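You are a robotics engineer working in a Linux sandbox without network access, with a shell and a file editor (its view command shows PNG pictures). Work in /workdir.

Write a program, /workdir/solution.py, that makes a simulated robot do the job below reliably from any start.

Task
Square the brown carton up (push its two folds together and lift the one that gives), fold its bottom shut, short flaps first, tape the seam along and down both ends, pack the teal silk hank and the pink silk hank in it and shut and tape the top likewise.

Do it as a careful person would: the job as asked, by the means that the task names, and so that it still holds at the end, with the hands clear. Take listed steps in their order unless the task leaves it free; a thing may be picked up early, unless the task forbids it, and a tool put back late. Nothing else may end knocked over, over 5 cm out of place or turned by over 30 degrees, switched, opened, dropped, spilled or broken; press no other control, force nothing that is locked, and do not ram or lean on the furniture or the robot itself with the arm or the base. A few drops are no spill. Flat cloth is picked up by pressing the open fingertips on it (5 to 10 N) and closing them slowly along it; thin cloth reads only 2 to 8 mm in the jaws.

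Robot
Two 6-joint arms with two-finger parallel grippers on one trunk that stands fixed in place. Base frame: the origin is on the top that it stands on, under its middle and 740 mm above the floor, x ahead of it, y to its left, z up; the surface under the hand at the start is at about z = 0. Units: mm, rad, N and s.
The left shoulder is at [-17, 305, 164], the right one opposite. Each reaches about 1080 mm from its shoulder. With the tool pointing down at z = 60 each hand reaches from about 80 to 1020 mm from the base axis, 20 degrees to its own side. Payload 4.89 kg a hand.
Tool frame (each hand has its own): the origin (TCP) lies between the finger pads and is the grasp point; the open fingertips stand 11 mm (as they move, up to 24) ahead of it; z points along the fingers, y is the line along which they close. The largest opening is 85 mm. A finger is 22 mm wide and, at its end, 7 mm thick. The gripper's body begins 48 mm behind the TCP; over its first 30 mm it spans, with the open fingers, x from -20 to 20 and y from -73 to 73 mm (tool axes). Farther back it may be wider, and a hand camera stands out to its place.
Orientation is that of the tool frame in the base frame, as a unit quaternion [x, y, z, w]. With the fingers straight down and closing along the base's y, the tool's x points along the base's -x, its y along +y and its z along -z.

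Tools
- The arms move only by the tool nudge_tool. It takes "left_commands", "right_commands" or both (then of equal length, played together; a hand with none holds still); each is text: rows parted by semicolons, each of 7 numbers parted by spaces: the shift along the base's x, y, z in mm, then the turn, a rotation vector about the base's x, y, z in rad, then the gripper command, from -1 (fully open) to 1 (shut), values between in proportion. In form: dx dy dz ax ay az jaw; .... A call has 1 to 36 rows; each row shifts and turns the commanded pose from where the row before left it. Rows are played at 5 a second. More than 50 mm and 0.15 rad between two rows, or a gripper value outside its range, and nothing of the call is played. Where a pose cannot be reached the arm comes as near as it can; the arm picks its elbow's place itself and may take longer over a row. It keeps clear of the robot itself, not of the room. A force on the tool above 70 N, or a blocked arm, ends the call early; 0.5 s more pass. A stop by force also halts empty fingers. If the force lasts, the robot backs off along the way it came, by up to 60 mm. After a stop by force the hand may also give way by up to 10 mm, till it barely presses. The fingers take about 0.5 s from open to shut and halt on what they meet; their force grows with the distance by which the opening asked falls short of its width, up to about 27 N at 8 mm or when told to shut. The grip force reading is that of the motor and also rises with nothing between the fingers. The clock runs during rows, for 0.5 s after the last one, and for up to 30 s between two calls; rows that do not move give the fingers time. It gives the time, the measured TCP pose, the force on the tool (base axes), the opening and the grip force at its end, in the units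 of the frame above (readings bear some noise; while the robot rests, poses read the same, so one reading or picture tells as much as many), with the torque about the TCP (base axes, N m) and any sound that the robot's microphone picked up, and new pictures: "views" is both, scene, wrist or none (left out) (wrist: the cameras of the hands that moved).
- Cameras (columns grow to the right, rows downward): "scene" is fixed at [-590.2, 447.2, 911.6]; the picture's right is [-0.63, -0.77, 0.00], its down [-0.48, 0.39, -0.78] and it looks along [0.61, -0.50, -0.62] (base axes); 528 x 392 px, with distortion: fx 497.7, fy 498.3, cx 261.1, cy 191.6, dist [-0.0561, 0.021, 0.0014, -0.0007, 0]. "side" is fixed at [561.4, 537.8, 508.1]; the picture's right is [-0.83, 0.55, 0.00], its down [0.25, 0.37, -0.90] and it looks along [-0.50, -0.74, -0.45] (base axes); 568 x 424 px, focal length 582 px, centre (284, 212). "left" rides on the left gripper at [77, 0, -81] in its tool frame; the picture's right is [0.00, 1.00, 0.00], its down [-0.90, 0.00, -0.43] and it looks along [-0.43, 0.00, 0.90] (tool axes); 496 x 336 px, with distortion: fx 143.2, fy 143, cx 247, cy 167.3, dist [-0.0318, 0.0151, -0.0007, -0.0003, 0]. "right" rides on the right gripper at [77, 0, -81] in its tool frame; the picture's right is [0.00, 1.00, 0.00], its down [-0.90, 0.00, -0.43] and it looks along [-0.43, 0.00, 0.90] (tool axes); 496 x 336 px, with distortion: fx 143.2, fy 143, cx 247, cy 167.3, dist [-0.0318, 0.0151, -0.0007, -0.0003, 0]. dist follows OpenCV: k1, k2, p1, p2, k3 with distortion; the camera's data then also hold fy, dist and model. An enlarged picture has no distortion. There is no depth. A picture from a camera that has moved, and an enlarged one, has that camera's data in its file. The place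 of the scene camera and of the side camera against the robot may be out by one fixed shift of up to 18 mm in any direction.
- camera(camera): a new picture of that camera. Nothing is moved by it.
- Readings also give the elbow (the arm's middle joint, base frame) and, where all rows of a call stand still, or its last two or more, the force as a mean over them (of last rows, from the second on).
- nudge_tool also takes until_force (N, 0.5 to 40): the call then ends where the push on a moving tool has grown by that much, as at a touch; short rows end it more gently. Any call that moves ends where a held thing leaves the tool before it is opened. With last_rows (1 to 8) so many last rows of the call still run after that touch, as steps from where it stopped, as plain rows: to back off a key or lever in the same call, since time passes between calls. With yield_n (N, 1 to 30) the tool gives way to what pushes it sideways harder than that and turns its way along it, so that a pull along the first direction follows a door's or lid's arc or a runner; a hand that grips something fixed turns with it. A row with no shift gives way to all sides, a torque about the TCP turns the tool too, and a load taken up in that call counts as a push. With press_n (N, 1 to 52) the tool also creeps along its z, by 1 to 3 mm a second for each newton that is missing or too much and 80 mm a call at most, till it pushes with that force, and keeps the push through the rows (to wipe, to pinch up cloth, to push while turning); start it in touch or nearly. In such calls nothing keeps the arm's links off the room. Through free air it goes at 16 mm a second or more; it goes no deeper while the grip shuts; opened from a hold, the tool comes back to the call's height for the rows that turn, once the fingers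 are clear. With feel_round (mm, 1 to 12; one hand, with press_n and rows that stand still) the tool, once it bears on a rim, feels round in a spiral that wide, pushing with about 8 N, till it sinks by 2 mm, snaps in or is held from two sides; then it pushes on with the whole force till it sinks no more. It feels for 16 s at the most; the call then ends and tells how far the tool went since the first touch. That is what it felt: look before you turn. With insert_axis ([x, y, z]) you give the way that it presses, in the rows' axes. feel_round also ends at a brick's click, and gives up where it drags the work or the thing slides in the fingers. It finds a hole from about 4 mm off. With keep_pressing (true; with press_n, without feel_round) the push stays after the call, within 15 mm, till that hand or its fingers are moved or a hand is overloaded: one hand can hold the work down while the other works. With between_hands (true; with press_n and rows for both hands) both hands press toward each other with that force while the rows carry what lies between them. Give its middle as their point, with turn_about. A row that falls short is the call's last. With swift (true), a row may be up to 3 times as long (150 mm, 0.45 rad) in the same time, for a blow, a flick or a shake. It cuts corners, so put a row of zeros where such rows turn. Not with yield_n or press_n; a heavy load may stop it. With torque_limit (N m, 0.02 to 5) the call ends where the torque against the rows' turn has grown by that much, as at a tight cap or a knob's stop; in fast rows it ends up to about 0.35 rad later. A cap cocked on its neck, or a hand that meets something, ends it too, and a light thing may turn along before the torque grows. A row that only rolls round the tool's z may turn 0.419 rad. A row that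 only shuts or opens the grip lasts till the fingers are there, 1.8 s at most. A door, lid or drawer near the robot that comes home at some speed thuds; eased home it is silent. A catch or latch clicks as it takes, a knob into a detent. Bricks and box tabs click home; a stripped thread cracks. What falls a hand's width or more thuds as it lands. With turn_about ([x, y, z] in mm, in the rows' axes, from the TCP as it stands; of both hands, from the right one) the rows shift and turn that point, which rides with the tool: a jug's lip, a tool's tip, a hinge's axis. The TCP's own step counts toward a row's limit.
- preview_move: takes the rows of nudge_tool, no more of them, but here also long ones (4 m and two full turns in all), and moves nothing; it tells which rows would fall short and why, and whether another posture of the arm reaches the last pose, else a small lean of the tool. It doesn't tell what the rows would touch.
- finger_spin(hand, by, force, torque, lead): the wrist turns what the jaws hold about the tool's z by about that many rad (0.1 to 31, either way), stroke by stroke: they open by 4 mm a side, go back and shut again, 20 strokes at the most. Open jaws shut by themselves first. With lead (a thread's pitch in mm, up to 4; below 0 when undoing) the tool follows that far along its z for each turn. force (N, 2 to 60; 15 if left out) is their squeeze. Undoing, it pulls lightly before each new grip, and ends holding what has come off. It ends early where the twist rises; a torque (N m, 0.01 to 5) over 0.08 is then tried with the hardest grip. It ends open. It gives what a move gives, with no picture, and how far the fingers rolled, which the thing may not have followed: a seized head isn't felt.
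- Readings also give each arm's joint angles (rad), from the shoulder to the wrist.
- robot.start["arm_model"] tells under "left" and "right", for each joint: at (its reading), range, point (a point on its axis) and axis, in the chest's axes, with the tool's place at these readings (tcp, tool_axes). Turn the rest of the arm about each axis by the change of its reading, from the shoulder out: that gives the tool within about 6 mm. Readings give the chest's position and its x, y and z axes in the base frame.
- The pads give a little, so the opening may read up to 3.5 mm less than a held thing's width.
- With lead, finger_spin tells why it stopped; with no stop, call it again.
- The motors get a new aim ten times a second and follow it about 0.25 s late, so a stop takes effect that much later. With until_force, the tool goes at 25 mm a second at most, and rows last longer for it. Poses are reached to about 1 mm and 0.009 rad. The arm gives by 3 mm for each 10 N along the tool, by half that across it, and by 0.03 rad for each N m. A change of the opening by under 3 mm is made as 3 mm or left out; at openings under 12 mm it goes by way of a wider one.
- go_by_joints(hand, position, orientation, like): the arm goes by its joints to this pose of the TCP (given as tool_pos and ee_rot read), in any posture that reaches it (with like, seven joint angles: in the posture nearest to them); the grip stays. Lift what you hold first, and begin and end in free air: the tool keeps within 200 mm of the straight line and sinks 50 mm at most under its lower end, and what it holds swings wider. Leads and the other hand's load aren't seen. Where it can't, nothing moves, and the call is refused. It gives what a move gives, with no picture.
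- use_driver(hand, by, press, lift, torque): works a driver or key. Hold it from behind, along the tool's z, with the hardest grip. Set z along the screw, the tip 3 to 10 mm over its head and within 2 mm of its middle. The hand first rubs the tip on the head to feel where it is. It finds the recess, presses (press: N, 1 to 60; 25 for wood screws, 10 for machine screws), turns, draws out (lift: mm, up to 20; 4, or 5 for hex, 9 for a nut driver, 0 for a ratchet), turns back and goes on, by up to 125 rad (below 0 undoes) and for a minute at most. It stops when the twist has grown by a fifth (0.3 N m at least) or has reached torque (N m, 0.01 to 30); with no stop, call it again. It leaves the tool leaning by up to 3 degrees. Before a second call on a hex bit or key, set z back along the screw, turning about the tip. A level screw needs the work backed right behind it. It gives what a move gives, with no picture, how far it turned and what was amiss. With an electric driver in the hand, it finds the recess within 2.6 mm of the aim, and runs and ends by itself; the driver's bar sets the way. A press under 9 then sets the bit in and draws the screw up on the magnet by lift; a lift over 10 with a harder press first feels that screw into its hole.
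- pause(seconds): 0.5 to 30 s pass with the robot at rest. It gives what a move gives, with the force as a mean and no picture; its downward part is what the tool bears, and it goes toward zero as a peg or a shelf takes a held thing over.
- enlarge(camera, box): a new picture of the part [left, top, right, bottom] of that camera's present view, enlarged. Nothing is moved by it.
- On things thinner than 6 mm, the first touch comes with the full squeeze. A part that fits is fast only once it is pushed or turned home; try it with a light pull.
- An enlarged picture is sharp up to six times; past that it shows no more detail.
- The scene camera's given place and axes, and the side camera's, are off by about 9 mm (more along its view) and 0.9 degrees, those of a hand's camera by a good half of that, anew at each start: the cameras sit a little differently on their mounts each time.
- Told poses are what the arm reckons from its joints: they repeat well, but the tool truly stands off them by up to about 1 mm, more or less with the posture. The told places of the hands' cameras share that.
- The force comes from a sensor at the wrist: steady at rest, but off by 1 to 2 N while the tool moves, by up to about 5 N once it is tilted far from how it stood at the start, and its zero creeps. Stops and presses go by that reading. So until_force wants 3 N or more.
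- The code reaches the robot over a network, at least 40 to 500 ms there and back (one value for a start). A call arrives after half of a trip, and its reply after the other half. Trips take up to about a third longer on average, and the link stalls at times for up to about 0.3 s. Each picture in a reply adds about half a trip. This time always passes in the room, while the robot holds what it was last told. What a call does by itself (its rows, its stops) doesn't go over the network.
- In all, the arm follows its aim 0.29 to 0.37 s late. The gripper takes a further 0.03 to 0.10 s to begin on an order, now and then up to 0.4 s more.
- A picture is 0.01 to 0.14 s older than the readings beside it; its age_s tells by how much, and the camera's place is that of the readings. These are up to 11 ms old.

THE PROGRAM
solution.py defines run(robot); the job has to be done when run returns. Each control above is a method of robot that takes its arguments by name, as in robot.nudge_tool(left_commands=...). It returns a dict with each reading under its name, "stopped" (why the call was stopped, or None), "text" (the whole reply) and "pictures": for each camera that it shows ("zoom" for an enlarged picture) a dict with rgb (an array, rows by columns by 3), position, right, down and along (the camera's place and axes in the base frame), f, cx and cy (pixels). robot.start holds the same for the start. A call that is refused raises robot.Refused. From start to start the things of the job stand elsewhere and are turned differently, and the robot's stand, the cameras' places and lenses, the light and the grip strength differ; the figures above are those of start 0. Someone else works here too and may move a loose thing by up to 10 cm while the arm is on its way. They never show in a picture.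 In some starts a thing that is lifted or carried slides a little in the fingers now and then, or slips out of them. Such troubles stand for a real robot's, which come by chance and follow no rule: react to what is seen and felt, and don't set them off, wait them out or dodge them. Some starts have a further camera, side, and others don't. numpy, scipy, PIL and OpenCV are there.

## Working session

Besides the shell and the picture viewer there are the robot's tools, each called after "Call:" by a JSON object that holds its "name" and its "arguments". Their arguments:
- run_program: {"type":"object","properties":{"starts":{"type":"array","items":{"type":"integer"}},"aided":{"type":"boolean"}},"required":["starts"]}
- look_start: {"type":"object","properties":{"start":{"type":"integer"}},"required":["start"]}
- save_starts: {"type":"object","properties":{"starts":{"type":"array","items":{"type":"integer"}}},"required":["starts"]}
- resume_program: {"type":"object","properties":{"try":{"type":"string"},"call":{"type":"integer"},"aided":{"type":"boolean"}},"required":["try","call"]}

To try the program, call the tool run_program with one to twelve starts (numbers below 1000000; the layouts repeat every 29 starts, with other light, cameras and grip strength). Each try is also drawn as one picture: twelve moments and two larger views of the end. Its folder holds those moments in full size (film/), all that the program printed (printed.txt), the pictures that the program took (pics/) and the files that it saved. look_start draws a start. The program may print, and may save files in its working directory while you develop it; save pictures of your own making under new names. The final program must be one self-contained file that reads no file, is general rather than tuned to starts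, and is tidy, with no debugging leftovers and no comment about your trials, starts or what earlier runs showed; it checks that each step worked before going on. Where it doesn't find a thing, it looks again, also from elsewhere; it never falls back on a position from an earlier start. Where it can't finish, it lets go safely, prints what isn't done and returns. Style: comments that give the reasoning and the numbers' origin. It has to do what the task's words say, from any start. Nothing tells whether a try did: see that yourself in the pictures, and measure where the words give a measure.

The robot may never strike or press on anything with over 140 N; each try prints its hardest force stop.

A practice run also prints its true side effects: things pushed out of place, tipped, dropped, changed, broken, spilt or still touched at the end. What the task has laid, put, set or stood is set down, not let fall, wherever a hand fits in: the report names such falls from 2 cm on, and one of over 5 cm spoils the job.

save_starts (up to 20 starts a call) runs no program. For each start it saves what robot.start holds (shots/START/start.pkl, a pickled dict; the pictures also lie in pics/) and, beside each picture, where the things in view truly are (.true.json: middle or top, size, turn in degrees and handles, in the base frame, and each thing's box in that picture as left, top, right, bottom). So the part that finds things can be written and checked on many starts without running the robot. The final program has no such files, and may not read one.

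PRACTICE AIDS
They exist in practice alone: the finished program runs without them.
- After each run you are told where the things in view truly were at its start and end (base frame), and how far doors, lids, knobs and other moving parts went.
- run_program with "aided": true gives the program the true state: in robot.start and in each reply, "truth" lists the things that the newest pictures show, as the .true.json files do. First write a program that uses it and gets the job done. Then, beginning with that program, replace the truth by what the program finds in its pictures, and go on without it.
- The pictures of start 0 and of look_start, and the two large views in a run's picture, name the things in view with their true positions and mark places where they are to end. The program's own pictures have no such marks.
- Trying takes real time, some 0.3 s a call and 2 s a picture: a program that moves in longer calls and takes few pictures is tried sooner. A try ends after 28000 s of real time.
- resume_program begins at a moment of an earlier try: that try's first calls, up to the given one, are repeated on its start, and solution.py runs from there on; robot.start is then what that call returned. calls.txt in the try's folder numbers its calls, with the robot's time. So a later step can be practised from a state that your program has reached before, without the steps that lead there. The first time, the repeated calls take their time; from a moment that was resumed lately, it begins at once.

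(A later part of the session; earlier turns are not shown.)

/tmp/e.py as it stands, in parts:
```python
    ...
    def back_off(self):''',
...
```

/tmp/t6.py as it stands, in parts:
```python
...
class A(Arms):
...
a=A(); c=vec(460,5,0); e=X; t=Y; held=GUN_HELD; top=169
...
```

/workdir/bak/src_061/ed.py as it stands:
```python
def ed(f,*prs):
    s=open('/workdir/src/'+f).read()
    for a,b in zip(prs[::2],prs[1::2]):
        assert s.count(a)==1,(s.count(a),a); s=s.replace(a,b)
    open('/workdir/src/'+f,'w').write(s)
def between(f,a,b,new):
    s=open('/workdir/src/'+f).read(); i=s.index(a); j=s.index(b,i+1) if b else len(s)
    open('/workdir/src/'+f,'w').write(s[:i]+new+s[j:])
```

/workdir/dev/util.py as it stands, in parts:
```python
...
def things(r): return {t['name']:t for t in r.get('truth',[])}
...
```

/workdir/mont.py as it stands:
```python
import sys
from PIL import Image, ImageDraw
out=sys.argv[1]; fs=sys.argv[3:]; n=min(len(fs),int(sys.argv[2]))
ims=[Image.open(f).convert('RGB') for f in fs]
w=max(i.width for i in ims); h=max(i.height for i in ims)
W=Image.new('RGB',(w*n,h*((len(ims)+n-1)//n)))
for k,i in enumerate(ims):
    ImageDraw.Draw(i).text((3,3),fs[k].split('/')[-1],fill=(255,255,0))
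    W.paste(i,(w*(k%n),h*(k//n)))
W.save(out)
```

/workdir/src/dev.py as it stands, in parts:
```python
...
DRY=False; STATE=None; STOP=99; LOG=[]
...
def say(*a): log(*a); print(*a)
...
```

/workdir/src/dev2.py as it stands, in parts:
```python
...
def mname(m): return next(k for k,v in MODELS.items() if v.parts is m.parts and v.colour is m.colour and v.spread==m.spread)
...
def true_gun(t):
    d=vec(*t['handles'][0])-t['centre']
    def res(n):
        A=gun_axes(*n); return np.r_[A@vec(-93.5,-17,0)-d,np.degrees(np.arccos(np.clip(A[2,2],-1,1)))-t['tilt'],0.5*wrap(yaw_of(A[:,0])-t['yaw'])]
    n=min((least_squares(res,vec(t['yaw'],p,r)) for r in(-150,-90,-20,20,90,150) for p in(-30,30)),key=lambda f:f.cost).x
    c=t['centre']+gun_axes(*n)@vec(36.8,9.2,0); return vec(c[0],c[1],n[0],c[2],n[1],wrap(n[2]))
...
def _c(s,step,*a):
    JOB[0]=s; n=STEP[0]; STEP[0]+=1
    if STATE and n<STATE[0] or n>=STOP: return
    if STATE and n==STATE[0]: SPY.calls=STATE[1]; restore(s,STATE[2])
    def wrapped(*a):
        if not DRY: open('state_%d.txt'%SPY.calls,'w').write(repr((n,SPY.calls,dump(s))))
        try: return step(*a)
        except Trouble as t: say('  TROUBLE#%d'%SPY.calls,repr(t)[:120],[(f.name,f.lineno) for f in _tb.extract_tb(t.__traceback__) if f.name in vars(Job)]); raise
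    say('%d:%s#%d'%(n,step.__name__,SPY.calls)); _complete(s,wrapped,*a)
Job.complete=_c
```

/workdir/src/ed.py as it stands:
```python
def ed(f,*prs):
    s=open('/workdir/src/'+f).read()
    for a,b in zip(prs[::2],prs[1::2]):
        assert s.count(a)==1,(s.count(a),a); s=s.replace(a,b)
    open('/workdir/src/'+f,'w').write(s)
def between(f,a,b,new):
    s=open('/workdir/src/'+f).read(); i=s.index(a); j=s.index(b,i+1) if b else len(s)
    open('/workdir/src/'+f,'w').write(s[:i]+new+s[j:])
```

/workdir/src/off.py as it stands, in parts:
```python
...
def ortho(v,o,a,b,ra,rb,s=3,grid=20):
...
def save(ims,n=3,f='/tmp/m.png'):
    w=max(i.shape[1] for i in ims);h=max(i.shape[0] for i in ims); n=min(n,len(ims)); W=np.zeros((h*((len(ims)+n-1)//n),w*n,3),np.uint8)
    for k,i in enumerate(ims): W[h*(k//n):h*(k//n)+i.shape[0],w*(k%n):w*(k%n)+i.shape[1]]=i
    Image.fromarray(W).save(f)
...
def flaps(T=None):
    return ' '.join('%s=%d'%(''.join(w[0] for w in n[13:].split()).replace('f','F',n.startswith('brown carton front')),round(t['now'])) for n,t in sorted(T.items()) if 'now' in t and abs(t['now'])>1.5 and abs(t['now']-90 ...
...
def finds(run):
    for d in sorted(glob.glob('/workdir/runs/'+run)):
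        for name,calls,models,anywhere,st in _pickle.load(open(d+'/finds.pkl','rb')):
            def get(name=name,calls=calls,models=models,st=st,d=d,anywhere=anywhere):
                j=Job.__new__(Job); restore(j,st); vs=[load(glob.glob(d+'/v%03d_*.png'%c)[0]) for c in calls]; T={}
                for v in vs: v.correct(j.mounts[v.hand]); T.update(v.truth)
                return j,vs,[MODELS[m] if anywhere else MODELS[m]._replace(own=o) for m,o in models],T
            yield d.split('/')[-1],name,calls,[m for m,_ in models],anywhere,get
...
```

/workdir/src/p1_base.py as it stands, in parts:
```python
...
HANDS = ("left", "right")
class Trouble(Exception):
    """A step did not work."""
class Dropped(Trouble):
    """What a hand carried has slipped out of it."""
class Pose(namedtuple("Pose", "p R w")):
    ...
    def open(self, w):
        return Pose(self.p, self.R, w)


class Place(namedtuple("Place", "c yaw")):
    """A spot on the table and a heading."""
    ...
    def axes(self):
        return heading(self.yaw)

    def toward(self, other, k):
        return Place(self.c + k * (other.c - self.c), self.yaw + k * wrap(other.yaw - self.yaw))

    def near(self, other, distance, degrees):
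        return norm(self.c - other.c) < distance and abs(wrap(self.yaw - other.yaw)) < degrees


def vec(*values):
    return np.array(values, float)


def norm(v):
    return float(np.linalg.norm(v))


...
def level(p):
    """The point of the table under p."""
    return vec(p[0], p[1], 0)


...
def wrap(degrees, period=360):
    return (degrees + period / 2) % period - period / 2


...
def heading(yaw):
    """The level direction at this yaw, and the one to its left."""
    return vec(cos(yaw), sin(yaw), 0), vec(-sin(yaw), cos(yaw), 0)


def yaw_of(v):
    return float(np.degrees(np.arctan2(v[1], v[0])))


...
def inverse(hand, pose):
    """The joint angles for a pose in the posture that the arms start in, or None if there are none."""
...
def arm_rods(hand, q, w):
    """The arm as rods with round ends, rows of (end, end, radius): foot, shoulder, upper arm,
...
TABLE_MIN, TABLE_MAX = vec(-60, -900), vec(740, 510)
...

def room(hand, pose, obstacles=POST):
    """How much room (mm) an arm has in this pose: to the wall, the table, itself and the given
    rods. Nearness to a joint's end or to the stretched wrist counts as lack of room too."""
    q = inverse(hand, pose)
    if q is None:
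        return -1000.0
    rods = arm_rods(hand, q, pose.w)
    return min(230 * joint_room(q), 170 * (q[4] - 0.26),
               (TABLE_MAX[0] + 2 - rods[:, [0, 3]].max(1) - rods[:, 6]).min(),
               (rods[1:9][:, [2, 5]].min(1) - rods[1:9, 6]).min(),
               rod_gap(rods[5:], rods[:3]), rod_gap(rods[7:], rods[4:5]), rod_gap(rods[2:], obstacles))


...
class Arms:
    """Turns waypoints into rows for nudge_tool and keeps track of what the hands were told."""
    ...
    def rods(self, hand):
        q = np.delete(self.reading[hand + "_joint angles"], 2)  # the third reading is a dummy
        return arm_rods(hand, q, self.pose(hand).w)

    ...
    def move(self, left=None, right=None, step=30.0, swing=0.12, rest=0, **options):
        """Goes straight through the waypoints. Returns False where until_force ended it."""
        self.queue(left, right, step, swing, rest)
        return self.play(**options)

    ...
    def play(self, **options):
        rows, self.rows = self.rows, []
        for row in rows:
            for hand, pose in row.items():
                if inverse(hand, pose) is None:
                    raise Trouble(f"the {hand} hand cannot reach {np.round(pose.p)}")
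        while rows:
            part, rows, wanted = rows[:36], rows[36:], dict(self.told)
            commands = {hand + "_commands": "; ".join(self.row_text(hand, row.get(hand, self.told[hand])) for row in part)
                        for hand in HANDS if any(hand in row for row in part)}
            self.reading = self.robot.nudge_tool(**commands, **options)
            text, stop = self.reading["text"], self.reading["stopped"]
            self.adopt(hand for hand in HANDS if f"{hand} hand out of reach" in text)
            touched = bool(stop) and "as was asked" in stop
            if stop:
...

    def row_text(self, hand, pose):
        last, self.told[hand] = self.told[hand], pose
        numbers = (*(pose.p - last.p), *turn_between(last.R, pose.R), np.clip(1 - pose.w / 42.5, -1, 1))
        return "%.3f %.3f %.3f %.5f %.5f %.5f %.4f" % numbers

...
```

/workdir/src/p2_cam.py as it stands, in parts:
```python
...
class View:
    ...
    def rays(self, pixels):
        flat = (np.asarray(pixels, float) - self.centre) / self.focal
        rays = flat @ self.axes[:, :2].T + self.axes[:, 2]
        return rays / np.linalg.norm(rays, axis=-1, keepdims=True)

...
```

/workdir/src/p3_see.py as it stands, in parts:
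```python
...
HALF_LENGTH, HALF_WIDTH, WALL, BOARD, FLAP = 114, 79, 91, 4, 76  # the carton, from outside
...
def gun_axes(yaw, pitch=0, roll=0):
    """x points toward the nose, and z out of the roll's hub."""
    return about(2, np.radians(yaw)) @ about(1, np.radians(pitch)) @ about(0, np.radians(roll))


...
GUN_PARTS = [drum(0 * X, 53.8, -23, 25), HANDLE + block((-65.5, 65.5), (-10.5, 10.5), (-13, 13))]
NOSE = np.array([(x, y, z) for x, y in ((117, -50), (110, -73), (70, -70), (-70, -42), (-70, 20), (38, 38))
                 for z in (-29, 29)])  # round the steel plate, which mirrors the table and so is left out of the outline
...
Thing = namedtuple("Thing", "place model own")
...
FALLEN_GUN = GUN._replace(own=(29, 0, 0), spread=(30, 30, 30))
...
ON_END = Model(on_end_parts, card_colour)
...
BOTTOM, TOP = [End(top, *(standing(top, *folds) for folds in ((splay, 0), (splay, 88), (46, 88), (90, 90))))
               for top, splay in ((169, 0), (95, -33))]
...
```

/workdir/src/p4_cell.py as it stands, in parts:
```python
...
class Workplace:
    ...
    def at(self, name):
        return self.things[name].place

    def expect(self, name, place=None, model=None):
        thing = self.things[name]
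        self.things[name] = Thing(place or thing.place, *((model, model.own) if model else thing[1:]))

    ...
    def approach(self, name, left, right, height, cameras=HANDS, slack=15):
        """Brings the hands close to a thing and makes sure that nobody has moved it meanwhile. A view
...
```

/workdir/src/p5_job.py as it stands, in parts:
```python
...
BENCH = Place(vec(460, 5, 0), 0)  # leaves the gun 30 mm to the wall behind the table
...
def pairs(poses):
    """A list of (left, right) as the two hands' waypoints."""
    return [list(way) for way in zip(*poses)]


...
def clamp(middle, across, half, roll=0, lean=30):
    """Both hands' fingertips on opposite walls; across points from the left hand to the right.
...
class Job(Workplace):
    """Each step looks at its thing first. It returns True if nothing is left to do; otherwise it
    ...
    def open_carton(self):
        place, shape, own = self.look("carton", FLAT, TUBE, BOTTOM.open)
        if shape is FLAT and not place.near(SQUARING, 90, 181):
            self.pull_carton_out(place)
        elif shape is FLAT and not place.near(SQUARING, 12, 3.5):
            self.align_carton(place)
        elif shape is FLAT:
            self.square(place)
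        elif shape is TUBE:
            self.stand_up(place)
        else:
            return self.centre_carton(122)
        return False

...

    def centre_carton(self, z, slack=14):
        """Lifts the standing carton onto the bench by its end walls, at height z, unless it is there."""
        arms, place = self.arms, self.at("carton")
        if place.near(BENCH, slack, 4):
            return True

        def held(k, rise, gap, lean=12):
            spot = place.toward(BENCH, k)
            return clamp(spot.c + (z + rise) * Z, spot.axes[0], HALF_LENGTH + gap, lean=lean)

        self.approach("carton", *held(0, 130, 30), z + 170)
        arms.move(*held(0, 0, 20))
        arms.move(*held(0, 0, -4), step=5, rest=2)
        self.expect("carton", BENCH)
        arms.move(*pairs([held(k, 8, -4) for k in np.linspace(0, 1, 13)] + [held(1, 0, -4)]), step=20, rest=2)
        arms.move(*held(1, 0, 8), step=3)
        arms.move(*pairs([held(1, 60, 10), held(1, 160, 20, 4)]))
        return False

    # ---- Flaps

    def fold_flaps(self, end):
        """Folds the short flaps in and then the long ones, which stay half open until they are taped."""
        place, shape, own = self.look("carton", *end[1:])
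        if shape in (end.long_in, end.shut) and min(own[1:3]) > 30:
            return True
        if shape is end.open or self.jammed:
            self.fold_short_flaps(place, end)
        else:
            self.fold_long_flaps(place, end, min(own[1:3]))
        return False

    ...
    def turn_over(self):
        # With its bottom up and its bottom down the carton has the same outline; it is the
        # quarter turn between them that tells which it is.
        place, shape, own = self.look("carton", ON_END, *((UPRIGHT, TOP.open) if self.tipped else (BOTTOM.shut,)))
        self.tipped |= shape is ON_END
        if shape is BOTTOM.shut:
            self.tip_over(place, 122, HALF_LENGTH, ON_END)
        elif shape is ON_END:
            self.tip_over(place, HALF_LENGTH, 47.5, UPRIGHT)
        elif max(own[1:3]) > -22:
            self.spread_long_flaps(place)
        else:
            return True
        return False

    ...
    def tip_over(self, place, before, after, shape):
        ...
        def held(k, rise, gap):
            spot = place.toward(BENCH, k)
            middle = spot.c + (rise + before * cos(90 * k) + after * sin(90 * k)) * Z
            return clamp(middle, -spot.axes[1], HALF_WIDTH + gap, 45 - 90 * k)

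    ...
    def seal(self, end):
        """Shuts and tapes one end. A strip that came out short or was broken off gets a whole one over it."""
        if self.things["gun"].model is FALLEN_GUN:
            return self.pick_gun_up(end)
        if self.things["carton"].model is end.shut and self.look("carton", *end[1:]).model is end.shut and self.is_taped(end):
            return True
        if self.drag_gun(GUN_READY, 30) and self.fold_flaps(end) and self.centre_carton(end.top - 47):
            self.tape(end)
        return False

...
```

```bash
cd /workdir/src; cat > drop.py <<'E'
_rng=np.random.default_rng(SEED); LEFT=[None]; COUNT=[0]
_p0=Arms.play
def _dp(s,**k):
    if LEFT[0] is not None and s.least_opening:
        h=list(s.least_opening)[0]
        if len(s.rows)>LEFT[0]:
            n=LEFT[0]; LEFT[0]=None; last=s.told[h]; rows=[]
            for i,row in enumerate(s.rows[:n+2]):
                last=row.get(h,last); rows.append({**row,h:last.open(DROPW) if i>=n else last})
            s.rows=rows+rows[-1:]*2; s.least_opening.clear(); say('  DROP at',last.p.round())
            _p0(s); raise Dropped('test')
        LEFT[0]-=len(s.rows)
    return _p0(s,**k)
Arms.play=_dp
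_print=print
def print(*a):
    if not str(a[0]).strip().startswith(('vivid','wall','taped','grip#')) and "Dropped('test')" not in str(a): _print(*a)
if WHAT=='gun':
    DROPW=45; _t0=Job.tape
    def _t(s,end):
        COUNT[0]+=1; LEFT[0]=int(_rng.integers(*RANGE[COUNT[0]%len(RANGE)])); say('--',COUNT[0],'row',LEFT[0],'#',SPY.calls)
        try: _t0(s,end)
        finally: LEFT[0]=None
    Job.tape=_t
    Job.is_taped=lambda s,end: COUNT[0]>=TIMES
    def _complete(s,step,*a):
        bad=0
        for _ in range(60):
            try:
                if step(*a): return
            except (Trouble,s.robot.Refused) as t:
                s.back_off(); bad=0 if isinstance(t,Dropped) else bad+1
                if bad==4: raise Trouble(t)
    _f1=Job.find
    def _f2(s,name,views,models,anywhere=True):
        r=_f1(s,name,views,models,anywhere)
        if models[0] is FALLEN_GUN and not DRY:
            T={}; [T.update(v.truth) for v in views]
            if 'red tape gun' in T:
                n=true_gun(T['red tape gun'])
                if s.things['gun'].place.near(Place(level(n),n[2]),5,5): say('   true',n.round())
                if CHEAT: return Thing(Place(level(n),n[2]),FALLEN_GUN,n[3:])
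        return r
    Job.find=_f2
E
(echo "STOP=5; SEED=1; WHAT='gun'; TIMES=10; CHEAT=True; RANGE=[(2,16),(16,60),(60,110)]"; cat drop.py) > e.py; ./mk 061_start2 164
```

```text
(no output)
```

Call:
{"name": "resume_program", "arguments": {"try": "061_start2", "call": 164, "aided": true}}

```text
start 2: the program ran to its end; ended at 814 s after 216 calls; force stops 4, the hardest at 70 N; side effects: none; picture: runs/063_start2/film.png
truly, at the start (base frame, mm): brown carton middle [163.0, -174.0, 2.0], turned -84.0 degrees; teal silk hank middle [243.0, 109.0, 27.0], turned -79.0 degrees; brown carton inside top [124.0, -178.0, 79.0], turned -84.0 degrees; pink silk hank middle [159.0, 92.0, 27.0], turned -79.0 degrees; carton leaflet middle [494.0, -242.0, 133.0], turned -99.0 degrees; red tape gun middle [183.0, -546.0, 29.0], turned -2.0 degrees; brown carton back top flap middle [262.0, -314.0, 11.0], turned to 0.0 degrees (shut 90.0, open 0.0); brown carton back wall middle [179.0, -323.0, 11.0], turned to 178.0 degrees (shut 90.0, open 0.0)
truly, at the end (base frame, mm): brown carton middle [487.0, -70.0, 122.0], turned 3.0 degrees; teal silk hank middle [243.0, 109.0, 27.0], turned -79.0 degrees; brown carton inside top [483.0, 6.0, 161.0], turned 3.0 degrees; pink silk hank middle [159.0, 92.0, 27.0], turned -79.0 degrees; brown carton back bottom flap middle [483.0, 45.0, 167.0], turned to 90.4 degrees (shut 90.0, open 0.0); brown carton back wall middle [481.0, 83.0, 122.0], turned to 91.0 degrees (shut 90.0, open 0.0); red tape gun middle [498.0, -417.0, 29.0], turned -70.0 degrees; brown carton left bottom flap middle [411.0, 2.0, 162.0], turned to 91.2 degrees (shut 90.0, open 0.0); blue towel middle [290.0, 366.0, 26.0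], its own corners [[234.0, 280.0, 9.0], [267.0, 335.0, 1.0], [325.0, 450.0, 1.0], [230.0, 330.0, 14.0]], 16% lying open; brown carton left wall middle [373.0, 0.0, 122.0], turned to 89.0 degrees (shut 90.0, open 0.0); carton leaflet middle [626.0, 325.0, 133.0], turned -91.0 degrees; brown carton right bottom flap middle [558.0, 11.0, 162.0], turned to 91.7 degrees (shut 90.0, open 0.0); brown carton front bottom flap middle [485.0, -32.0, 167.0], turned to 90.4 degrees (shut 90.0, open 0.0); brown carton back top flap middle [481.0, 83.0, 38.0], turned to 0.7 degrees (shut 90.0, open 0.0); brown carton right wall middle [596.0, 13.0, 122.0], turned to 89.0 degrees (shut 90.0, open 0.0); brown carton left top flap middle [373.0, 0.0, 42.0], turned to 0.3 degrees (shut 90.0, open 0.0)
truly, parts that move: brown carton back top flap turns from 90 (shut) to 0 (open) degrees: 0 at the start, 0 to 1.3 on the way, 0.7 at the end; brown carton back wall turns from 90 (shut) to 0 (open) degrees: 178 at the start, 91 to 178 on the way, 91 at the end; brown carton back bottom flap turns from 90 (shut) to 0 (open) degrees: 46.2 at the start, 46.2 to 90.5 on the way, 90.4 at the end; brown carton left bottom flap turns from 90 (shut) to 0 (open) degrees: 87.4 at the start, 87.4 to 93.1 on the way, 91.2 at the end; brown carton left wall turns from 90 (shut) to 0 (open) degrees: 89 at the start, 89 to 89 on the way, 89 at the end; brown carton right bottom flap turns from 90 (shut) to 0 (open) degrees: 88.3 at the start, 88.3 to 92.8 on the way, 91.7 at the end; brown carton front bottom flap turns from 90 (shut) to 0 (open) degrees: 46.1 at the start, 46.1 to 90.5 on the way, 90.4 at the end; brown carton left top flap turns from 90 (shut) to 0 (open) degrees: 0.3 at the start,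 0.3 to 0.3 on the way, 0.3 at the end
```

```bash
cd /workdir/src; W=150 ./show
```

```text
== runs/063_start2
4#164
-- 1 row 36 # 171
  DROP at [500.   1. 382.]
    >>#184 seal:1449/pick_gun_up:1588  ['heard: thud']
  look#194 NONE FALLEN_GUN [606, -309, 116, 174, -71, -34] err[-31.4, 85.9, -176.0, 145.0, -71.1, -34.4] s0.39/0.32 d66.1 
  look#202  FALLEN_GUN [635, -396, -68, 30, 1, -5] err[-1.8, -1.6, 0.1, 1.4, 0.5, -5.0] s0.89/0.77 d0.4 
   true [ 637. -395.  -68.   29.   -0.   -0.]
-- 2 row 85 # 223
  DROP at [242.  -7. 294.]
  look#250 NONE FALLEN_GUN [455, 5, 12, 224, -69, -98] err[206.5, 17.6, 177.0, 166.5, -105.6, 3.4] s0.41/0.30 d2.7 
  look#258 NONE FALLEN_GUN [407, 6, 17, 201, -45, -138] err[158.3, 18.2, -178.0, 142.8, -81.5, -36.7] s0.40/0.20 d1.2 
   true [ 248.  -13. -165.   58.   37. -101.]
   style (1, 20, 1, 0, 0) (60, 0, -30)
  look#280  FALLEN_GUN [537, -402, 5, 22, 5, -5] err[-0.3, 0.6, 0.8, -7.2, 4.7, -4.7] s0.91/0.73 d1.0 
   true [ 537. -403.    4.   29.    0.    0.]
    >>#333 seal:1452/centre_carton:1340 row 4 (right hand): the force on the tool passed its limit at 70 []
  TROUBLE#333 Trouble('the robot stopped: stopped in row 4 (right hand): the force on the tool passed its limit at 70 N (the readings  [('seal', 1452)
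    >>#347 seal:1452/centre_carton:1340 row 16 (right hand): the force on the tool passed its limit at 7 []
  TROUBLE#347 Trouble('the robot stopped: stopped in row 16 (right hand): the force on the tool passed its limit at 70 N (the readings [('seal', 1452)
    >>#362 seal:1452/centre_carton:1340 row 2 (right hand): the force on the tool passed its limit at 70 []
  TROUBLE#362 Trouble('the robot stopped: stopped in row 2 (right hand): the force on the tool passed its limit at 70 N (the readings  [('seal', 1452)
    >>#376 seal:1452/centre_carton:1340 row 16 (right hand): the force on the tool passed its limit at 7 []
  TROUBLE#376 Trouble('the robot stopped: stopped in row 16 (right hand): the force on the tool passed its limit at 70 N (the readings [('seal', 1452)
Could not tape the bottom: the robot stopped: stopped in row 16 (right hand): the force on the tool passed its limit at 70 N (the readings are from af
END 379 814s rbf=92
07:36:57
```

```bash
cd /workdir/src; grep -E 'passed its limit' ../runs/063_start2/log.txt | grep '^#' | cut -c1-120; cat > /tmp/e.py <<'E'
from ed import *
between('p5_job.py','    def centre_carton','    # ---- Flaps','''    def centre_carton(self, end):
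        """Lifts the standing carton onto the bench, unless it is there."""
        arms, place, z = self.arms, self.at("carton"), end.top - 47
        if place.near(BENCH, 12, 4):
            return True
        # It is taken by the two walls that face the hands; at the long ones they lean clear of splayed flaps.
        side, half, lean, wide = (0, HALF_LENGTH, 12, 20) if place.yaw < -40 else (-90, HALF_WIDTH, 42, 75)
        nearer = np.clip(place.c[0] - BENCH.c[0], 0, 70) * bool(side)  # keeps the left hand off the leaflet

        def held(k, rise, gap, lean=lean):
            spot = place.toward(BENCH, k)
            return clamp(spot.c - nearer * spot.axes[0] + (z + rise) * Z, heading(spot.yaw + side)[0], half + gap, lean=lean)

        self.approach("carton", *held(0, 130, wide + 10), z + 170)
        arms.move(*held(0, 0, 20))
        arms.move(*held(0, 0, -4), step=5, rest=2)
        self.expect("carton", BENCH)
        arms.move(*pairs([held(k, 8, -4) for k in np.linspace(0, 1, 13)] + [held(1, 0, -4)]), step=20, rest=2)
        arms.move(*held(1, 0, 8), step=3)
        arms.move(*pairs([held(1, 60, wide - 10), held(1, 160, wide, lean - 8)]))
        return False

''')
ed('p5_job.py','self.centre_carton(122)','self.centre_carton(BOTTOM)',' and self.centre_carton(end.top - 47)','',
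'''        if shape in (end.long_in, end.shut) and''','''        if not self.centre_carton(end):
            return False
        if shape in (end.long_in, end.shut) and''')
ed('p1_base.py','''        for row in rows:
            for hand, pose in row.items():
                if inverse(hand, pose) is None:
                    raise Trouble(f"the {hand} hand cannot reach {np.round(pose.p)}")
''','''        self.check_way(rows)
''','''    def row_text(''','''    def check_way(self, rows):
        """Refuses rows that are out of reach or lead into the wall; the robot only keeps clear of itself."""
        for hand in HANDS:
            limit = min(0, wall_gap(self.rods(hand)) - 3)
            for pose in (row[hand] for row in rows if hand in row):
                q = inverse(hand, pose)
                if q is None or wall_gap(arm_rods(hand, q, pose.w)) < limit:
                    raise Trouble(f"the {hand} hand cannot reach {np.round(pose.p)}")

    def row_text(''','''def room(hand''','''def wall_gap(rods):
    return (TABLE_MAX[0] + 2 - rods[:, [0, 3]].max(1) - rods[:, 6]).min()


def room(hand''','''               (TABLE_MAX[0] + 2 - rods[:, [0, 3]].max(1) - rods[:, 6]).min(),
               (rods[1:9]''','''               wall_gap(rods), (rods[1:9]''')
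E
PYTHONPATH=. python3 /tmp/e.py; cat > /tmp/a.py <<'E'
exec(open('/workdir/src/off.py').read())
p=clamp(vec(485,6,252),heading(3)[0],144,lean=12)[1]; print('model wall gap',wall_gap(arm_rods('right',inverse('right',p),70)))
E
python3 /tmp/a.py
cat > e.py <<'E'
import os
OFF=vec(*eval(os.environ.get('OFF','0,0,0'))); _l0=Job.look; SEEN=set()
def _l(s,name,*m):
    if name=='carton' and s.at(name).near(BENCH,.1,.1):
        k=mname(s.things[name].model)
        if norm(OFF[:2])<12 or k not in SEEN: s.expect(name,Place(BENCH.c+level(OFF),OFF[2])); SEEN.add(k)
    return _l0(s,name,*m)
Job.look=_l
E
./mk; for o in 11,0,3 11,0,-3 95,0,10 0,-95,-10 -95,0,0 -60,70,0; do echo == $o; OFF=$o ./dr 2 | grep -vE '^[0-9]+:|taped \[|dry done|square.*rightself|  wall ' | sed "s/'//g; s/array//g; s/wrapped, //" | uniq | head -7 | cut -c1-170; done
```

```text
#333 718.1 seal:1452/centre_carton:1340 l[-0.2  0.1 -0.1] w70 r[-0.3 -0.1 -1. ] w72 row 4 (right hand): the force on the
#347 746.7 seal:1452/centre_carton:1340 l[-0.7  0.1  0.4] w70 r[-0.4  0.1 -0.6] w70 row 16 (right hand): the force on th
#362 775.8 seal:1452/centre_carton:1340 l[-0.1  0.   0.5] w70 r[-1.6  0.2 -1.4] w72 row 2 (right hand): the force on the
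#376 804.6 seal:1452/centre_carton:1340 l[-0.2  0.1  0.5] w69 r[-2.6 -0.7 -1.5] w69 row 16 (right hand): the force on th
model wall gap -26.037956338166055
== 11,0,3
    !! [fold_short_flaps, approach, over] {rightwall: (5, ([613.,  12., 289.]))}
    !! [fold_short_flaps, approach, over] {rightwall: (5, ([613.,  12., 285.]))}
    !! [fold_flaps, fold_short_flaps] {rightwall: (5, ([613.,  12., 260.]))}
    !! [fold_short_flaps, approach, over] {rightwall: (5, ([613.,  12., 215.]))}
    !! [fold_short_flaps, approach, over] {rightwall: (5, ([613.,  12., 211.]))}
    !! [fold_flaps, fold_short_flaps] {rightwall: (5, ([613.,  12., 186.]))}
END 359 668s 
== 11,0,-3
    !! [fold_short_flaps, approach, over] {rightwall: (5, ([613.,  -2., 289.]))}
    !! [fold_short_flaps, approach, over] {rightwall: (5, ([613.,  -2., 285.]))}
    !! [fold_flaps, fold_short_flaps] {rightwall: (5, ([613.,  -2., 260.]))}
    !! [turn_over, tip_over] {leftleaf: (1, ([483., 113., 128.]))}
    !! [turn_over, tip_over] {leftleaf: (1, ([482., 109., 128.]))}
    !! [turn_over, tip_over] {leftleaf: (7, ([482.,  97., 136.]))}
    !! [turn_over, tip_over] {leftleaf: (-3, ([483., 113., 120.]))}
== 95,0,10
    !! [tip_over, approach, over] {rightwall: (-68, ([ 585., -128.,  280.]))}
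  TROUBLE#211 Trouble(the right hand cannot reach [ 572. -206.  315.]) [(turn_over, 1429), (tip_over, 1449)]
    !! [tip_over, approach, over] {rightwall: (-68, ([ 585., -128.,  280.]))}
  TROUBLE#216 Trouble(the right hand cannot reach [ 572. -206.  315.]) [(turn_over, 1429), (tip_over, 1449)]
    !! [tip_over, approach, over] {rightwall: (-68, ([ 585., -128.,  280.]))}
  TROUBLE#221 Trouble(the right hand cannot reach [ 572. -206.  315.]) [(turn_over, 1429), (tip_over, 1449)]
    !! [tip_over, approach, over] {rightwall: (-68, ([ 585., -128.,  280.]))}
== 0,-95,-10
    !! [turn_over, tip_over] {leftleaf: (-11, ([485.,  16., 128.]))}
    !! [turn_over, tip_over] {leftleaf: (-10, ([484.,  12., 128.]))}
    !! [turn_over, tip_over] {leftleaf: (0, ([482.,   0., 136.]))}
    !! [tip_over, approach, over] {leftleaf: (8, ([490.,  43., 160.]))}
    !! [turn_over, tip_over] {leftleaf: (-16, ([485.,  16., 120.]))}
    !! [turn_over, tip_over] {leftleaf: (-16, ([484.,  12., 120.]))}
    !! [turn_over, tip_over] {leftleaf: (-6, ([482.,   0., 128.]))}
== -95,0,0
END 443 801s 
== -60,70,0
END 442 800s 
```

```bash
cd /workdir/src; cat > /tmp/e.py <<'E'
from ed import *
between('p5_job.py','    def centre_carton','        def held(k, rise, gap, lean=lean)','''    def centre_carton(self):
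        """Lifts the standing carton onto the bench by the two walls that face the hands, unless it is there."""
        arms, (place, shape, _) = self.arms, self.things["carton"]
        if place.near(BENCH, 12, 4):
            return True
        z = HALF_LENGTH if shape is ON_END else (BOTTOM if shape in BOTTOM else TOP).top - 47
        side, half = (0, HALF_LENGTH) if place.yaw < -40 else (-90, HALF_WIDTH)
        # Under splayed flaps the hands lean far out; gripping nearer then keeps the left one off the leaflet.
        splayed = shape in (TOP.open, TOP.short_in)
        lean, wide, nearer = (40, 75, np.clip(place.c[0] - BENCH.c[0], 0, 70)) if splayed else (12, 20, 0)

''')
ed('p5_job.py','self.centre_carton(BOTTOM)','self.centre_carton()','self.centre_carton(end)','self.centre_carton()',
'''        self.tipped |= shape is ON_END
''','''        self.tipped |= shape is ON_END
        if not self.centre_carton():
            return False
''','45 - 90 * k)','38 - 90 * k)')
E
PYTHONPATH=. python3 /tmp/e.py; cp e.py offs.py
./mk; for o in 11,0,3 8,-8,-3 95,0,10 0,-95,-10 -95,0,0 60,20,0; do echo == $o; OFF=$o ./dr 2 | grep -vE '^[0-9]+:|taped \[|dry done|square.*rightself|  wall |rightwall.: .5' | sed "s/'//g; s/array//g; s/wrapped, //" | uniq | head -5 | cut -c1-170; done
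(echo "STOP=5; SEED=2; WHAT='gun'; TIMES=12; CHEAT=True; RANGE=[(16,60),(4,16),(60,110)]"; cat drop.py) > e.py; ./mk 061_start2 164
```

```text
== 11,0,3
END 359 667s 
== 8,-8,-3
    !! [fold_short_flaps, approach, over] {rightwall: (8, ([610., -10., 289.]))}
    !! [fold_short_flaps, approach, over] {rightwall: (8, ([610., -10., 285.]))}
    !! [fold_flaps, fold_short_flaps] {rightwall: (8, ([610., -10., 260.]))}
    !! [fold_short_flaps, approach, over] {rightwall: (8, ([610., -10., 215.]))}
    !! [fold_short_flaps, approach, over] {rightwall: (8, ([610., -10., 211.]))}
== 95,0,10
    !! [turn_over, centre_carton] {leftleaf: (7, ([535., 116., 127.]))}
    !! [turn_over, centre_carton] {leftleaf: (7, ([536., 112., 127.]))}
    !! [turn_over, centre_carton] {leftleaf: (-19, ([535., 116.,  61.]))}
    !! [turn_over, centre_carton] {leftleaf: (-19, ([536., 112.,  61.]))}
    !! [turn_over, centre_carton] {leftleaf: (-12, ([540.,  93.,  69.]))}
== 0,-95,-10
END 467 846s 
== -95,0,0
END 466 827s 
== 60,20,0
    !! [turn_over, centre_carton] {leftleaf: (-10, ([520., 138.,  61.]))}
    !! [turn_over, centre_carton] {leftleaf: (-10, ([520., 133.,  61.]))}
    !! [turn_over, centre_carton] {leftleaf: (-7, ([520., 114.,  69.]))}
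    !! [fold_flaps, centre_carton] {leftleaf: (-10, ([520., 138.,  61.]))}
    !! [fold_flaps, centre_carton] {leftleaf: (-10, ([520., 133.,  61.]))}
```

Call:
{"name": "resume_program", "arguments": {"try": "061_start2", "call": 164, "aided": true}}

```text
start 2: the program ran to its end; ended at 984 s after 307 calls; force stops 0; side effects: none; picture: runs/064_start2/film.png
truly, at the start (base frame, mm): brown carton middle [163.0, -174.0, 2.0], turned -84.0 degrees; teal silk hank middle [243.0, 109.0, 27.0], turned -79.0 degrees; brown carton inside top [124.0, -178.0, 79.0], turned -84.0 degrees; pink silk hank middle [159.0, 92.0, 27.0], turned -79.0 degrees; carton leaflet middle [494.0, -242.0, 133.0], turned -99.0 degrees; red tape gun middle [183.0, -546.0, 29.0], turned -2.0 degrees; brown carton back top flap middle [262.0, -314.0, 11.0], turned to 0.0 degrees (shut 90.0, open 0.0); brown carton back wall middle [179.0, -323.0, 11.0], turned to 178.0 degrees (shut 90.0, open 0.0)
truly, at the end (base frame, mm): brown carton middle [390.0, -75.0, 122.0], turned 1.0 degrees; teal silk hank middle [229.0, 107.0, 27.0], turned -83.0 degrees; brown carton inside top [388.0, 2.0, 161.0], turned 1.0 degrees; pink silk hank middle [144.0, 97.0, 27.0], turned -83.0 degrees; brown carton back bottom flap middle [393.0, 48.0, 190.0], turned to 53.2 degrees (shut 90.0, open 0.0); brown carton back wall middle [392.0, 79.0, 122.0], turned to 92.5 degrees (shut 90.0, open 0.0); red tape gun middle [478.0, -434.0, 27.0], turned -91.0 degrees; brown carton left bottom flap middle [317.0, -1.0, 164.0], turned to 88.8 degrees (shut 90.0, open 0.0); brown carton right bottom flap middle [464.0, 6.0, 164.0], turned to 88.8 degrees (shut 90.0, open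 0.0); blue towel middle [290.0, 366.0, 26.0], its own corners [[234.0, 280.0, 9.0], [267.0, 335.0, 1.0], [325.0, 450.0, 1.0], [230.0, 330.0, 14.0]], 16% lying open; brown carton front bottom flap middle [389.0, -44.0, 190.0], turned to 53.1 degrees (shut 90.0, open 0.0); carton leaflet middle [626.0, 325.0, 133.0], turned -91.0 degrees; brown carton left wall middle [279.0, -1.0, 122.0], turned to 87.5 degrees (shut 90.0, open 0.0); brown carton back top flap middle [392.0, 79.0, 38.0], turned to 0.5 degrees (shut 90.0, open 0.0); brown carton right wall middle [503.0, 5.0, 122.0], turned to 87.5 degrees (shut 90.0, open 0.0)
truly, parts that move: brown carton back top flap turns from 90 (shut) to 0 (open) degrees: 0 at the start, 0 to 1.1 on the way, 0.5 at the end; brown carton back wall turns from 90 (shut) to 0 (open) degrees: 178 at the start, 91 to 178 on the way, 92.5 at the end; brown carton back bottom flap turns from 90 (shut) to 0 (open) degrees: 46.2 at the start, 46.2 to 90.3 on the way, 53.2 at the end; brown carton left bottom flap turns from 90 (shut) to 0 (open) degrees: 87.4 at the start, 87.4 to 90 on the way, 88.8 at the end; brown carton left wall turns from 90 (shut) to 0 (open) degrees: 89 at the start, 87.5 to 89 on the way, 87.5 at the end; brown carton right bottom flap turns from 90 (shut) to 0 (open) degrees: 88.3 at the start, 88.3 to 90 on the way, 88.8 at the end; brown carton front bottom flap turns from 90 (shut) to 0 (open) degrees: 46.1 at the start, 46.1 to 90.3 on the way, 53.1 at the end; brown carton left top flap turns from 90 (shut) to 0 (open) degrees: 0.3 at the start, 0.3 to 2.2 on the way, 2.2 at the end
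```

```bash
cd /workdir/src; W=150 ./show | grep -v 'look.*FALLEN'
```

```text
== runs/064_start2
4#164
-- 1 row 14 # 171
  DROP at [609.   4. 314.]
    >>#178 seal:1471/tape:1516  ['heard: thud']
   true [ 625.    7. -132.   56.   69.   90.]
   style (-1, 20, 1, 0, -18) (20, 0, 30)
    >>#207 seal:1467/pick_gun_up:1642 row 14 (right hand): LEFTed ['heard: thud']
  TROUBLE#207 Dropped('the right hand lost what it held') [('seal', 1467), ('pick_gun_up', 1642)]
   true [ 224. -469. -110.   29.    0.    0.]
-- 2 row 73 # 264
  TROUBLE#270 Dropped('the right hand lost what it held') [('seal', 1471), ('tape', 1516)]
   true [ 553. -265.  -84.   29.   -0.   -0.]
   style (0, -20, 1, 35, 0) (0, 0, 0)
   true [ 533. -523.  -70.   29.   -0.   -0.]
-- 3 row 20 # 340
  DROP at [587.  -4. 350.]
    >>#349 seal:1471/tape:1526  ['heard: thud']
   true [623.  -6. 179.  56.  69.  90.]
   style (-1, 50, 1, 35, 0) (-20, 0, 30)
   true [ 468. -471.  -91.   29.   -4. -179.]
  TROUBLE#401 Trouble('the right hand has no room to work') [('seal', 1467), ('pick_gun_up', 1632)]
   true [ 468. -471.  -91.   29.   -4. -179.]
   true [ 468. -471.  -91.   29.   -4. -179.]
  TROUBLE#423 Trouble('the right hand has no room to work') [('seal', 1467), ('pick_gun_up', 1632)]
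   true [ 468. -471.  -91.   29.   -4. -179.]
   true [ 468. -471.  -91.   29.   -4. -179.]
  TROUBLE#445 Trouble('the right hand has no room to work') [('seal', 1467), ('pick_gun_up', 1632)]
   true [ 468. -471.  -91.   29.   -4. -179.]
   true [ 468. -471.  -91.   29.   -4. -179.]
  TROUBLE#467 Trouble('the right hand has no room to work') [('seal', 1467), ('pick_gun_up', 1632)]
Could not tape the bottom: the right hand has no room to work. Not done: tape the bottom, turn the carton over, pack the teal hank, pack the pink hank
END 470 984s bbf=53 Fbf=53 ltf=2 lw=88
07:50:39
```

```bash
cd /workdir/runs/064_start2; awk '/^-- 3/{f=1} f' log.txt | grep -v 'pick_gun_up:16[01]' | cut -c1-170 | head -34; python3 ../../mont.py /tmp/m.png 4 $(ls v35[3-9]*.png v36*gun.png | head -6) $(ls v39*gun.png | tail -2)
```

```text
-- 3 row 20 # 340
#341 734.7 seal:1471/tape:1512 l[ 0.  -0.4  0.2] w64 r[ 0.8 -1.8  1.1] w50 
#342 737.1 seal:1471/tape:1512 l[ 0.3 -0.5  1. ] w64 r[ 0.7 -2.2  1.8] w50 
  near#343  GUN [521, -452, -70] err[0.6, 0.2, 1.3] s0.86/0.67 d0.9 
#344 742.0 seal:1471/tape:1513 l[-0.7  0.8 14.4] w67 r[ 0.9 -2.   1.9] w50 
#345 743.9 seal:1471/tape:1514 r[ 0.5 -2.4  2.1] w22 
#346 747.8 seal:1471/tape:1516 r[-5.7 -0.5 -5.6] w22 
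  grip#347 [-204.    33.9    8.9   47.3]
#348 750.0 seal:1471/tape:1520 r[-0.5  0.4 -6.2] w22 
  DROP at [587.  -4. 350.]
#349 751.9 seal:1471/tape:1526 r[-4.9  0.  -2.3] w45  heard: thud
  TROUBLE#349 Dropped('test') [('seal', 1471), ('tape', 1526)]
#350 753.4 back_off:1657 l[0.1 0.1 1.4] w64 
#351 754.9 back_off:1657 r[-4.7  0.1 -2.2] w45 
  look#355  BOTTOM.long_in [390, 1, 1, 88, 52, 52, 88, 88] err[-1.1, -0.7, 0.5] s0.95/0.88 d0.5 bbf=53 Fbf=53 lw=88 rtf=2
  look#363  FALLEN_GUN [625, -8, -178, 57, 66, 95] err[1.4, -2.7, 2.9, 1.4, -3.2, 5.1] s0.87/0.66 d1.4 
  look#371  FALLEN_GUN [628, -8, -181, 57, 67, 92] err[4.2, -2.3, 0.4, 0.7, -2.6, 2.1] s0.80/0.51 d0.6 
   true [623.  -6. 179.  56.  69.  90.]
#372 792.7 seal:1467/pick_gun_up:1626 l[-0.2  0.   0.5] w83 
#373 796.7 seal:1467/pick_gun_up:1635 r[-1.9 -1.  -0.7] w48 
#374 799.0 seal:1467/pick_gun_up:1635 r[-1.6 -0.2  0.2] w48 
#375 802.3 seal:1467/pick_gun_up:1636 r[-1.9 -0.3 -0.3] w48 
#376 804.4 seal:1467/pick_gun_up:1638 r[-0.9 -0.7  0.3] w34 
#377 812.5 seal:1467/pick_gun_up:1642 r[ 2.1 -0.9 -3.5] w34 
#378 818.2 seal:1467/pick_gun_up:1642 r[ 3.3 -3.3 -1.3] w34 
#379 820.2 seal:1467/pick_gun_up:1643 r[ 3.5 -3.3  0.3] w34 
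#380 821.9 seal:1467/pick_gun_up:1645 r[ 3.  -3.6  1.4] w55 
#381 824.8 seal:1467/pick_gun_up:1646 r[ 3.3 -3.1  1. ] w55 
  look#384  BOTTOM.long_in [391, 2, 2, 87, 52, 53, 88, 88] err[-0.0, -0.5, 0.6] s0.97/0.91 d0.3 bbf=53 Fbf=53 ltf=2 lw=88
  look#392 NONE FALLEN_GUN [479, -335, 68, -29, 20, -75] err[11.3, 135.4, 158.8, -58.6, 23.6, 104.3] s0.49/0.28 d2.1 
  look#400 NONE FALLEN_GUN [500, -284, 86, -66, 35, -86] err[32.0, 186.7, 177.2, -95.1, 39.1, 92.6] s0.37/0.31 d1.9 
   true [ 468. -471.  -91.   29.   -4. -179.]
#401 865.4 seal:1467/pick_gun_up:1626 l[-0.1  0.1  0.3] w83 
  TROUBLE#401 Trouble('the right hand has no room to work') [('seal', 1467), ('pick_gun_up', 1632)]
```

View /tmp/m.png

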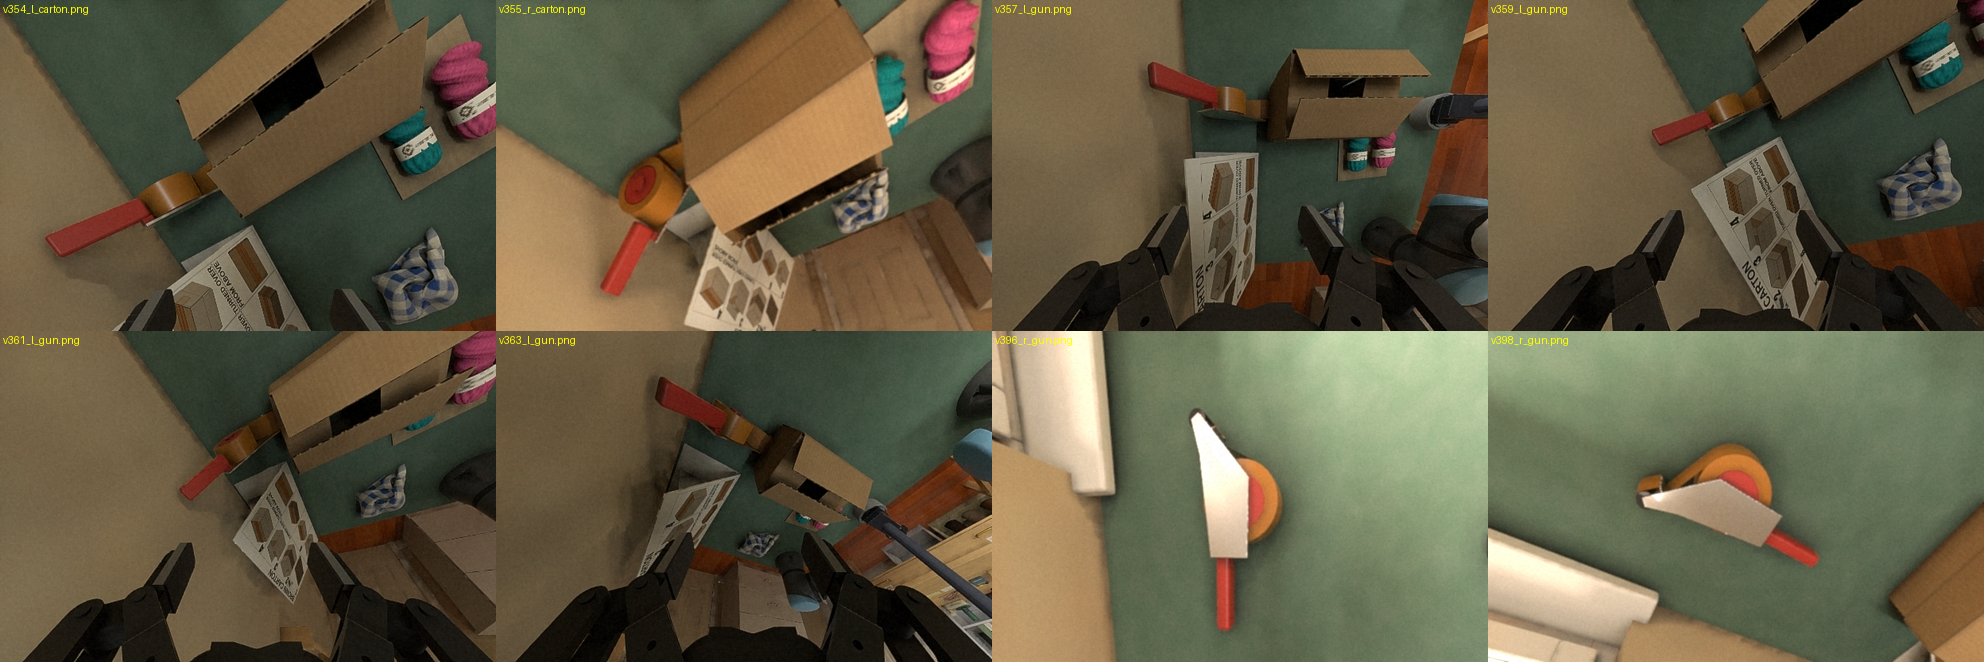

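```bash
cd /workdir/src; python3 - <<'E'
from ed import *
ed('dev2.py',"0.5*wrap(yaw_of(A[:,0])-t['yaw'])]","0.5*wrap(yaw_of(A[:,0])-t['yaw']),min(0,6+t['centre'][2]+((np.vstack([NOSE,*GUN_PARTS])+vec(36.8,9.2,0))@A[2]).min())]")
E
cat > /tmp/a.py <<'E'
exec(open('/workdir/src/off.py').read())
ims=[]
for d,name,calls,ms,anywhere,get in finds('064_start2'):
    if name=='gun' and calls[-1] in (400,) or name=='gun' and 280<calls[-1]<296 and len(ims)<1:
        j,vs,models,T=get(); n=true_gun(T['red tape gun']); A=gun_axes(*n[[2,4,5]]); c=level(n)+n[3]*Z
        v=min(vs,key=lambda v:norm(level(v.eye-c)))
        ims.append(ortho(v,c+A[:,2]*(-28 if abs(n[5])>90 else 25),A[:,0],A[:,1],(-200,130),(-90,70),3))
        if calls[-1]==400:
            for v in vs: print(v.name,v.eye)
            a,b=vs[1],vs[2]
            for pa,pb in (((410-0,161),(237,272)),((82,163),(158,288)),((122,162),(168,271))):
                ra,rb=a.rays(pa),b.rays(pb); k=np.linalg.lstsq(np.c_[ra,-rb],b.eye-a.eye,rcond=None); print(a.eye+k[0][0]*ra,k[1]**.5)
save(ims,2)
E
python3 /tmp/a.py
```

```text
/workdir/runs/064_start2/v394_r_gun [ 568.01 -373.07  487.72]
/workdir/runs/064_start2/v396_r_gun [ 366.1  -371.99  486.99]
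/workdir/runs/064_start2/v398_r_gun [ 363.18 -571.42  486.4 ]
/workdir/runs/064_start2/v400_r_gun [ 565.62 -572.57  486.68]
[ 337.17 -398.42  370.6 ] [158.76]
[ 762.2  -502.36   21.37] [6.64]
[ 684.57 -499.59   22.13] [16.68]
```

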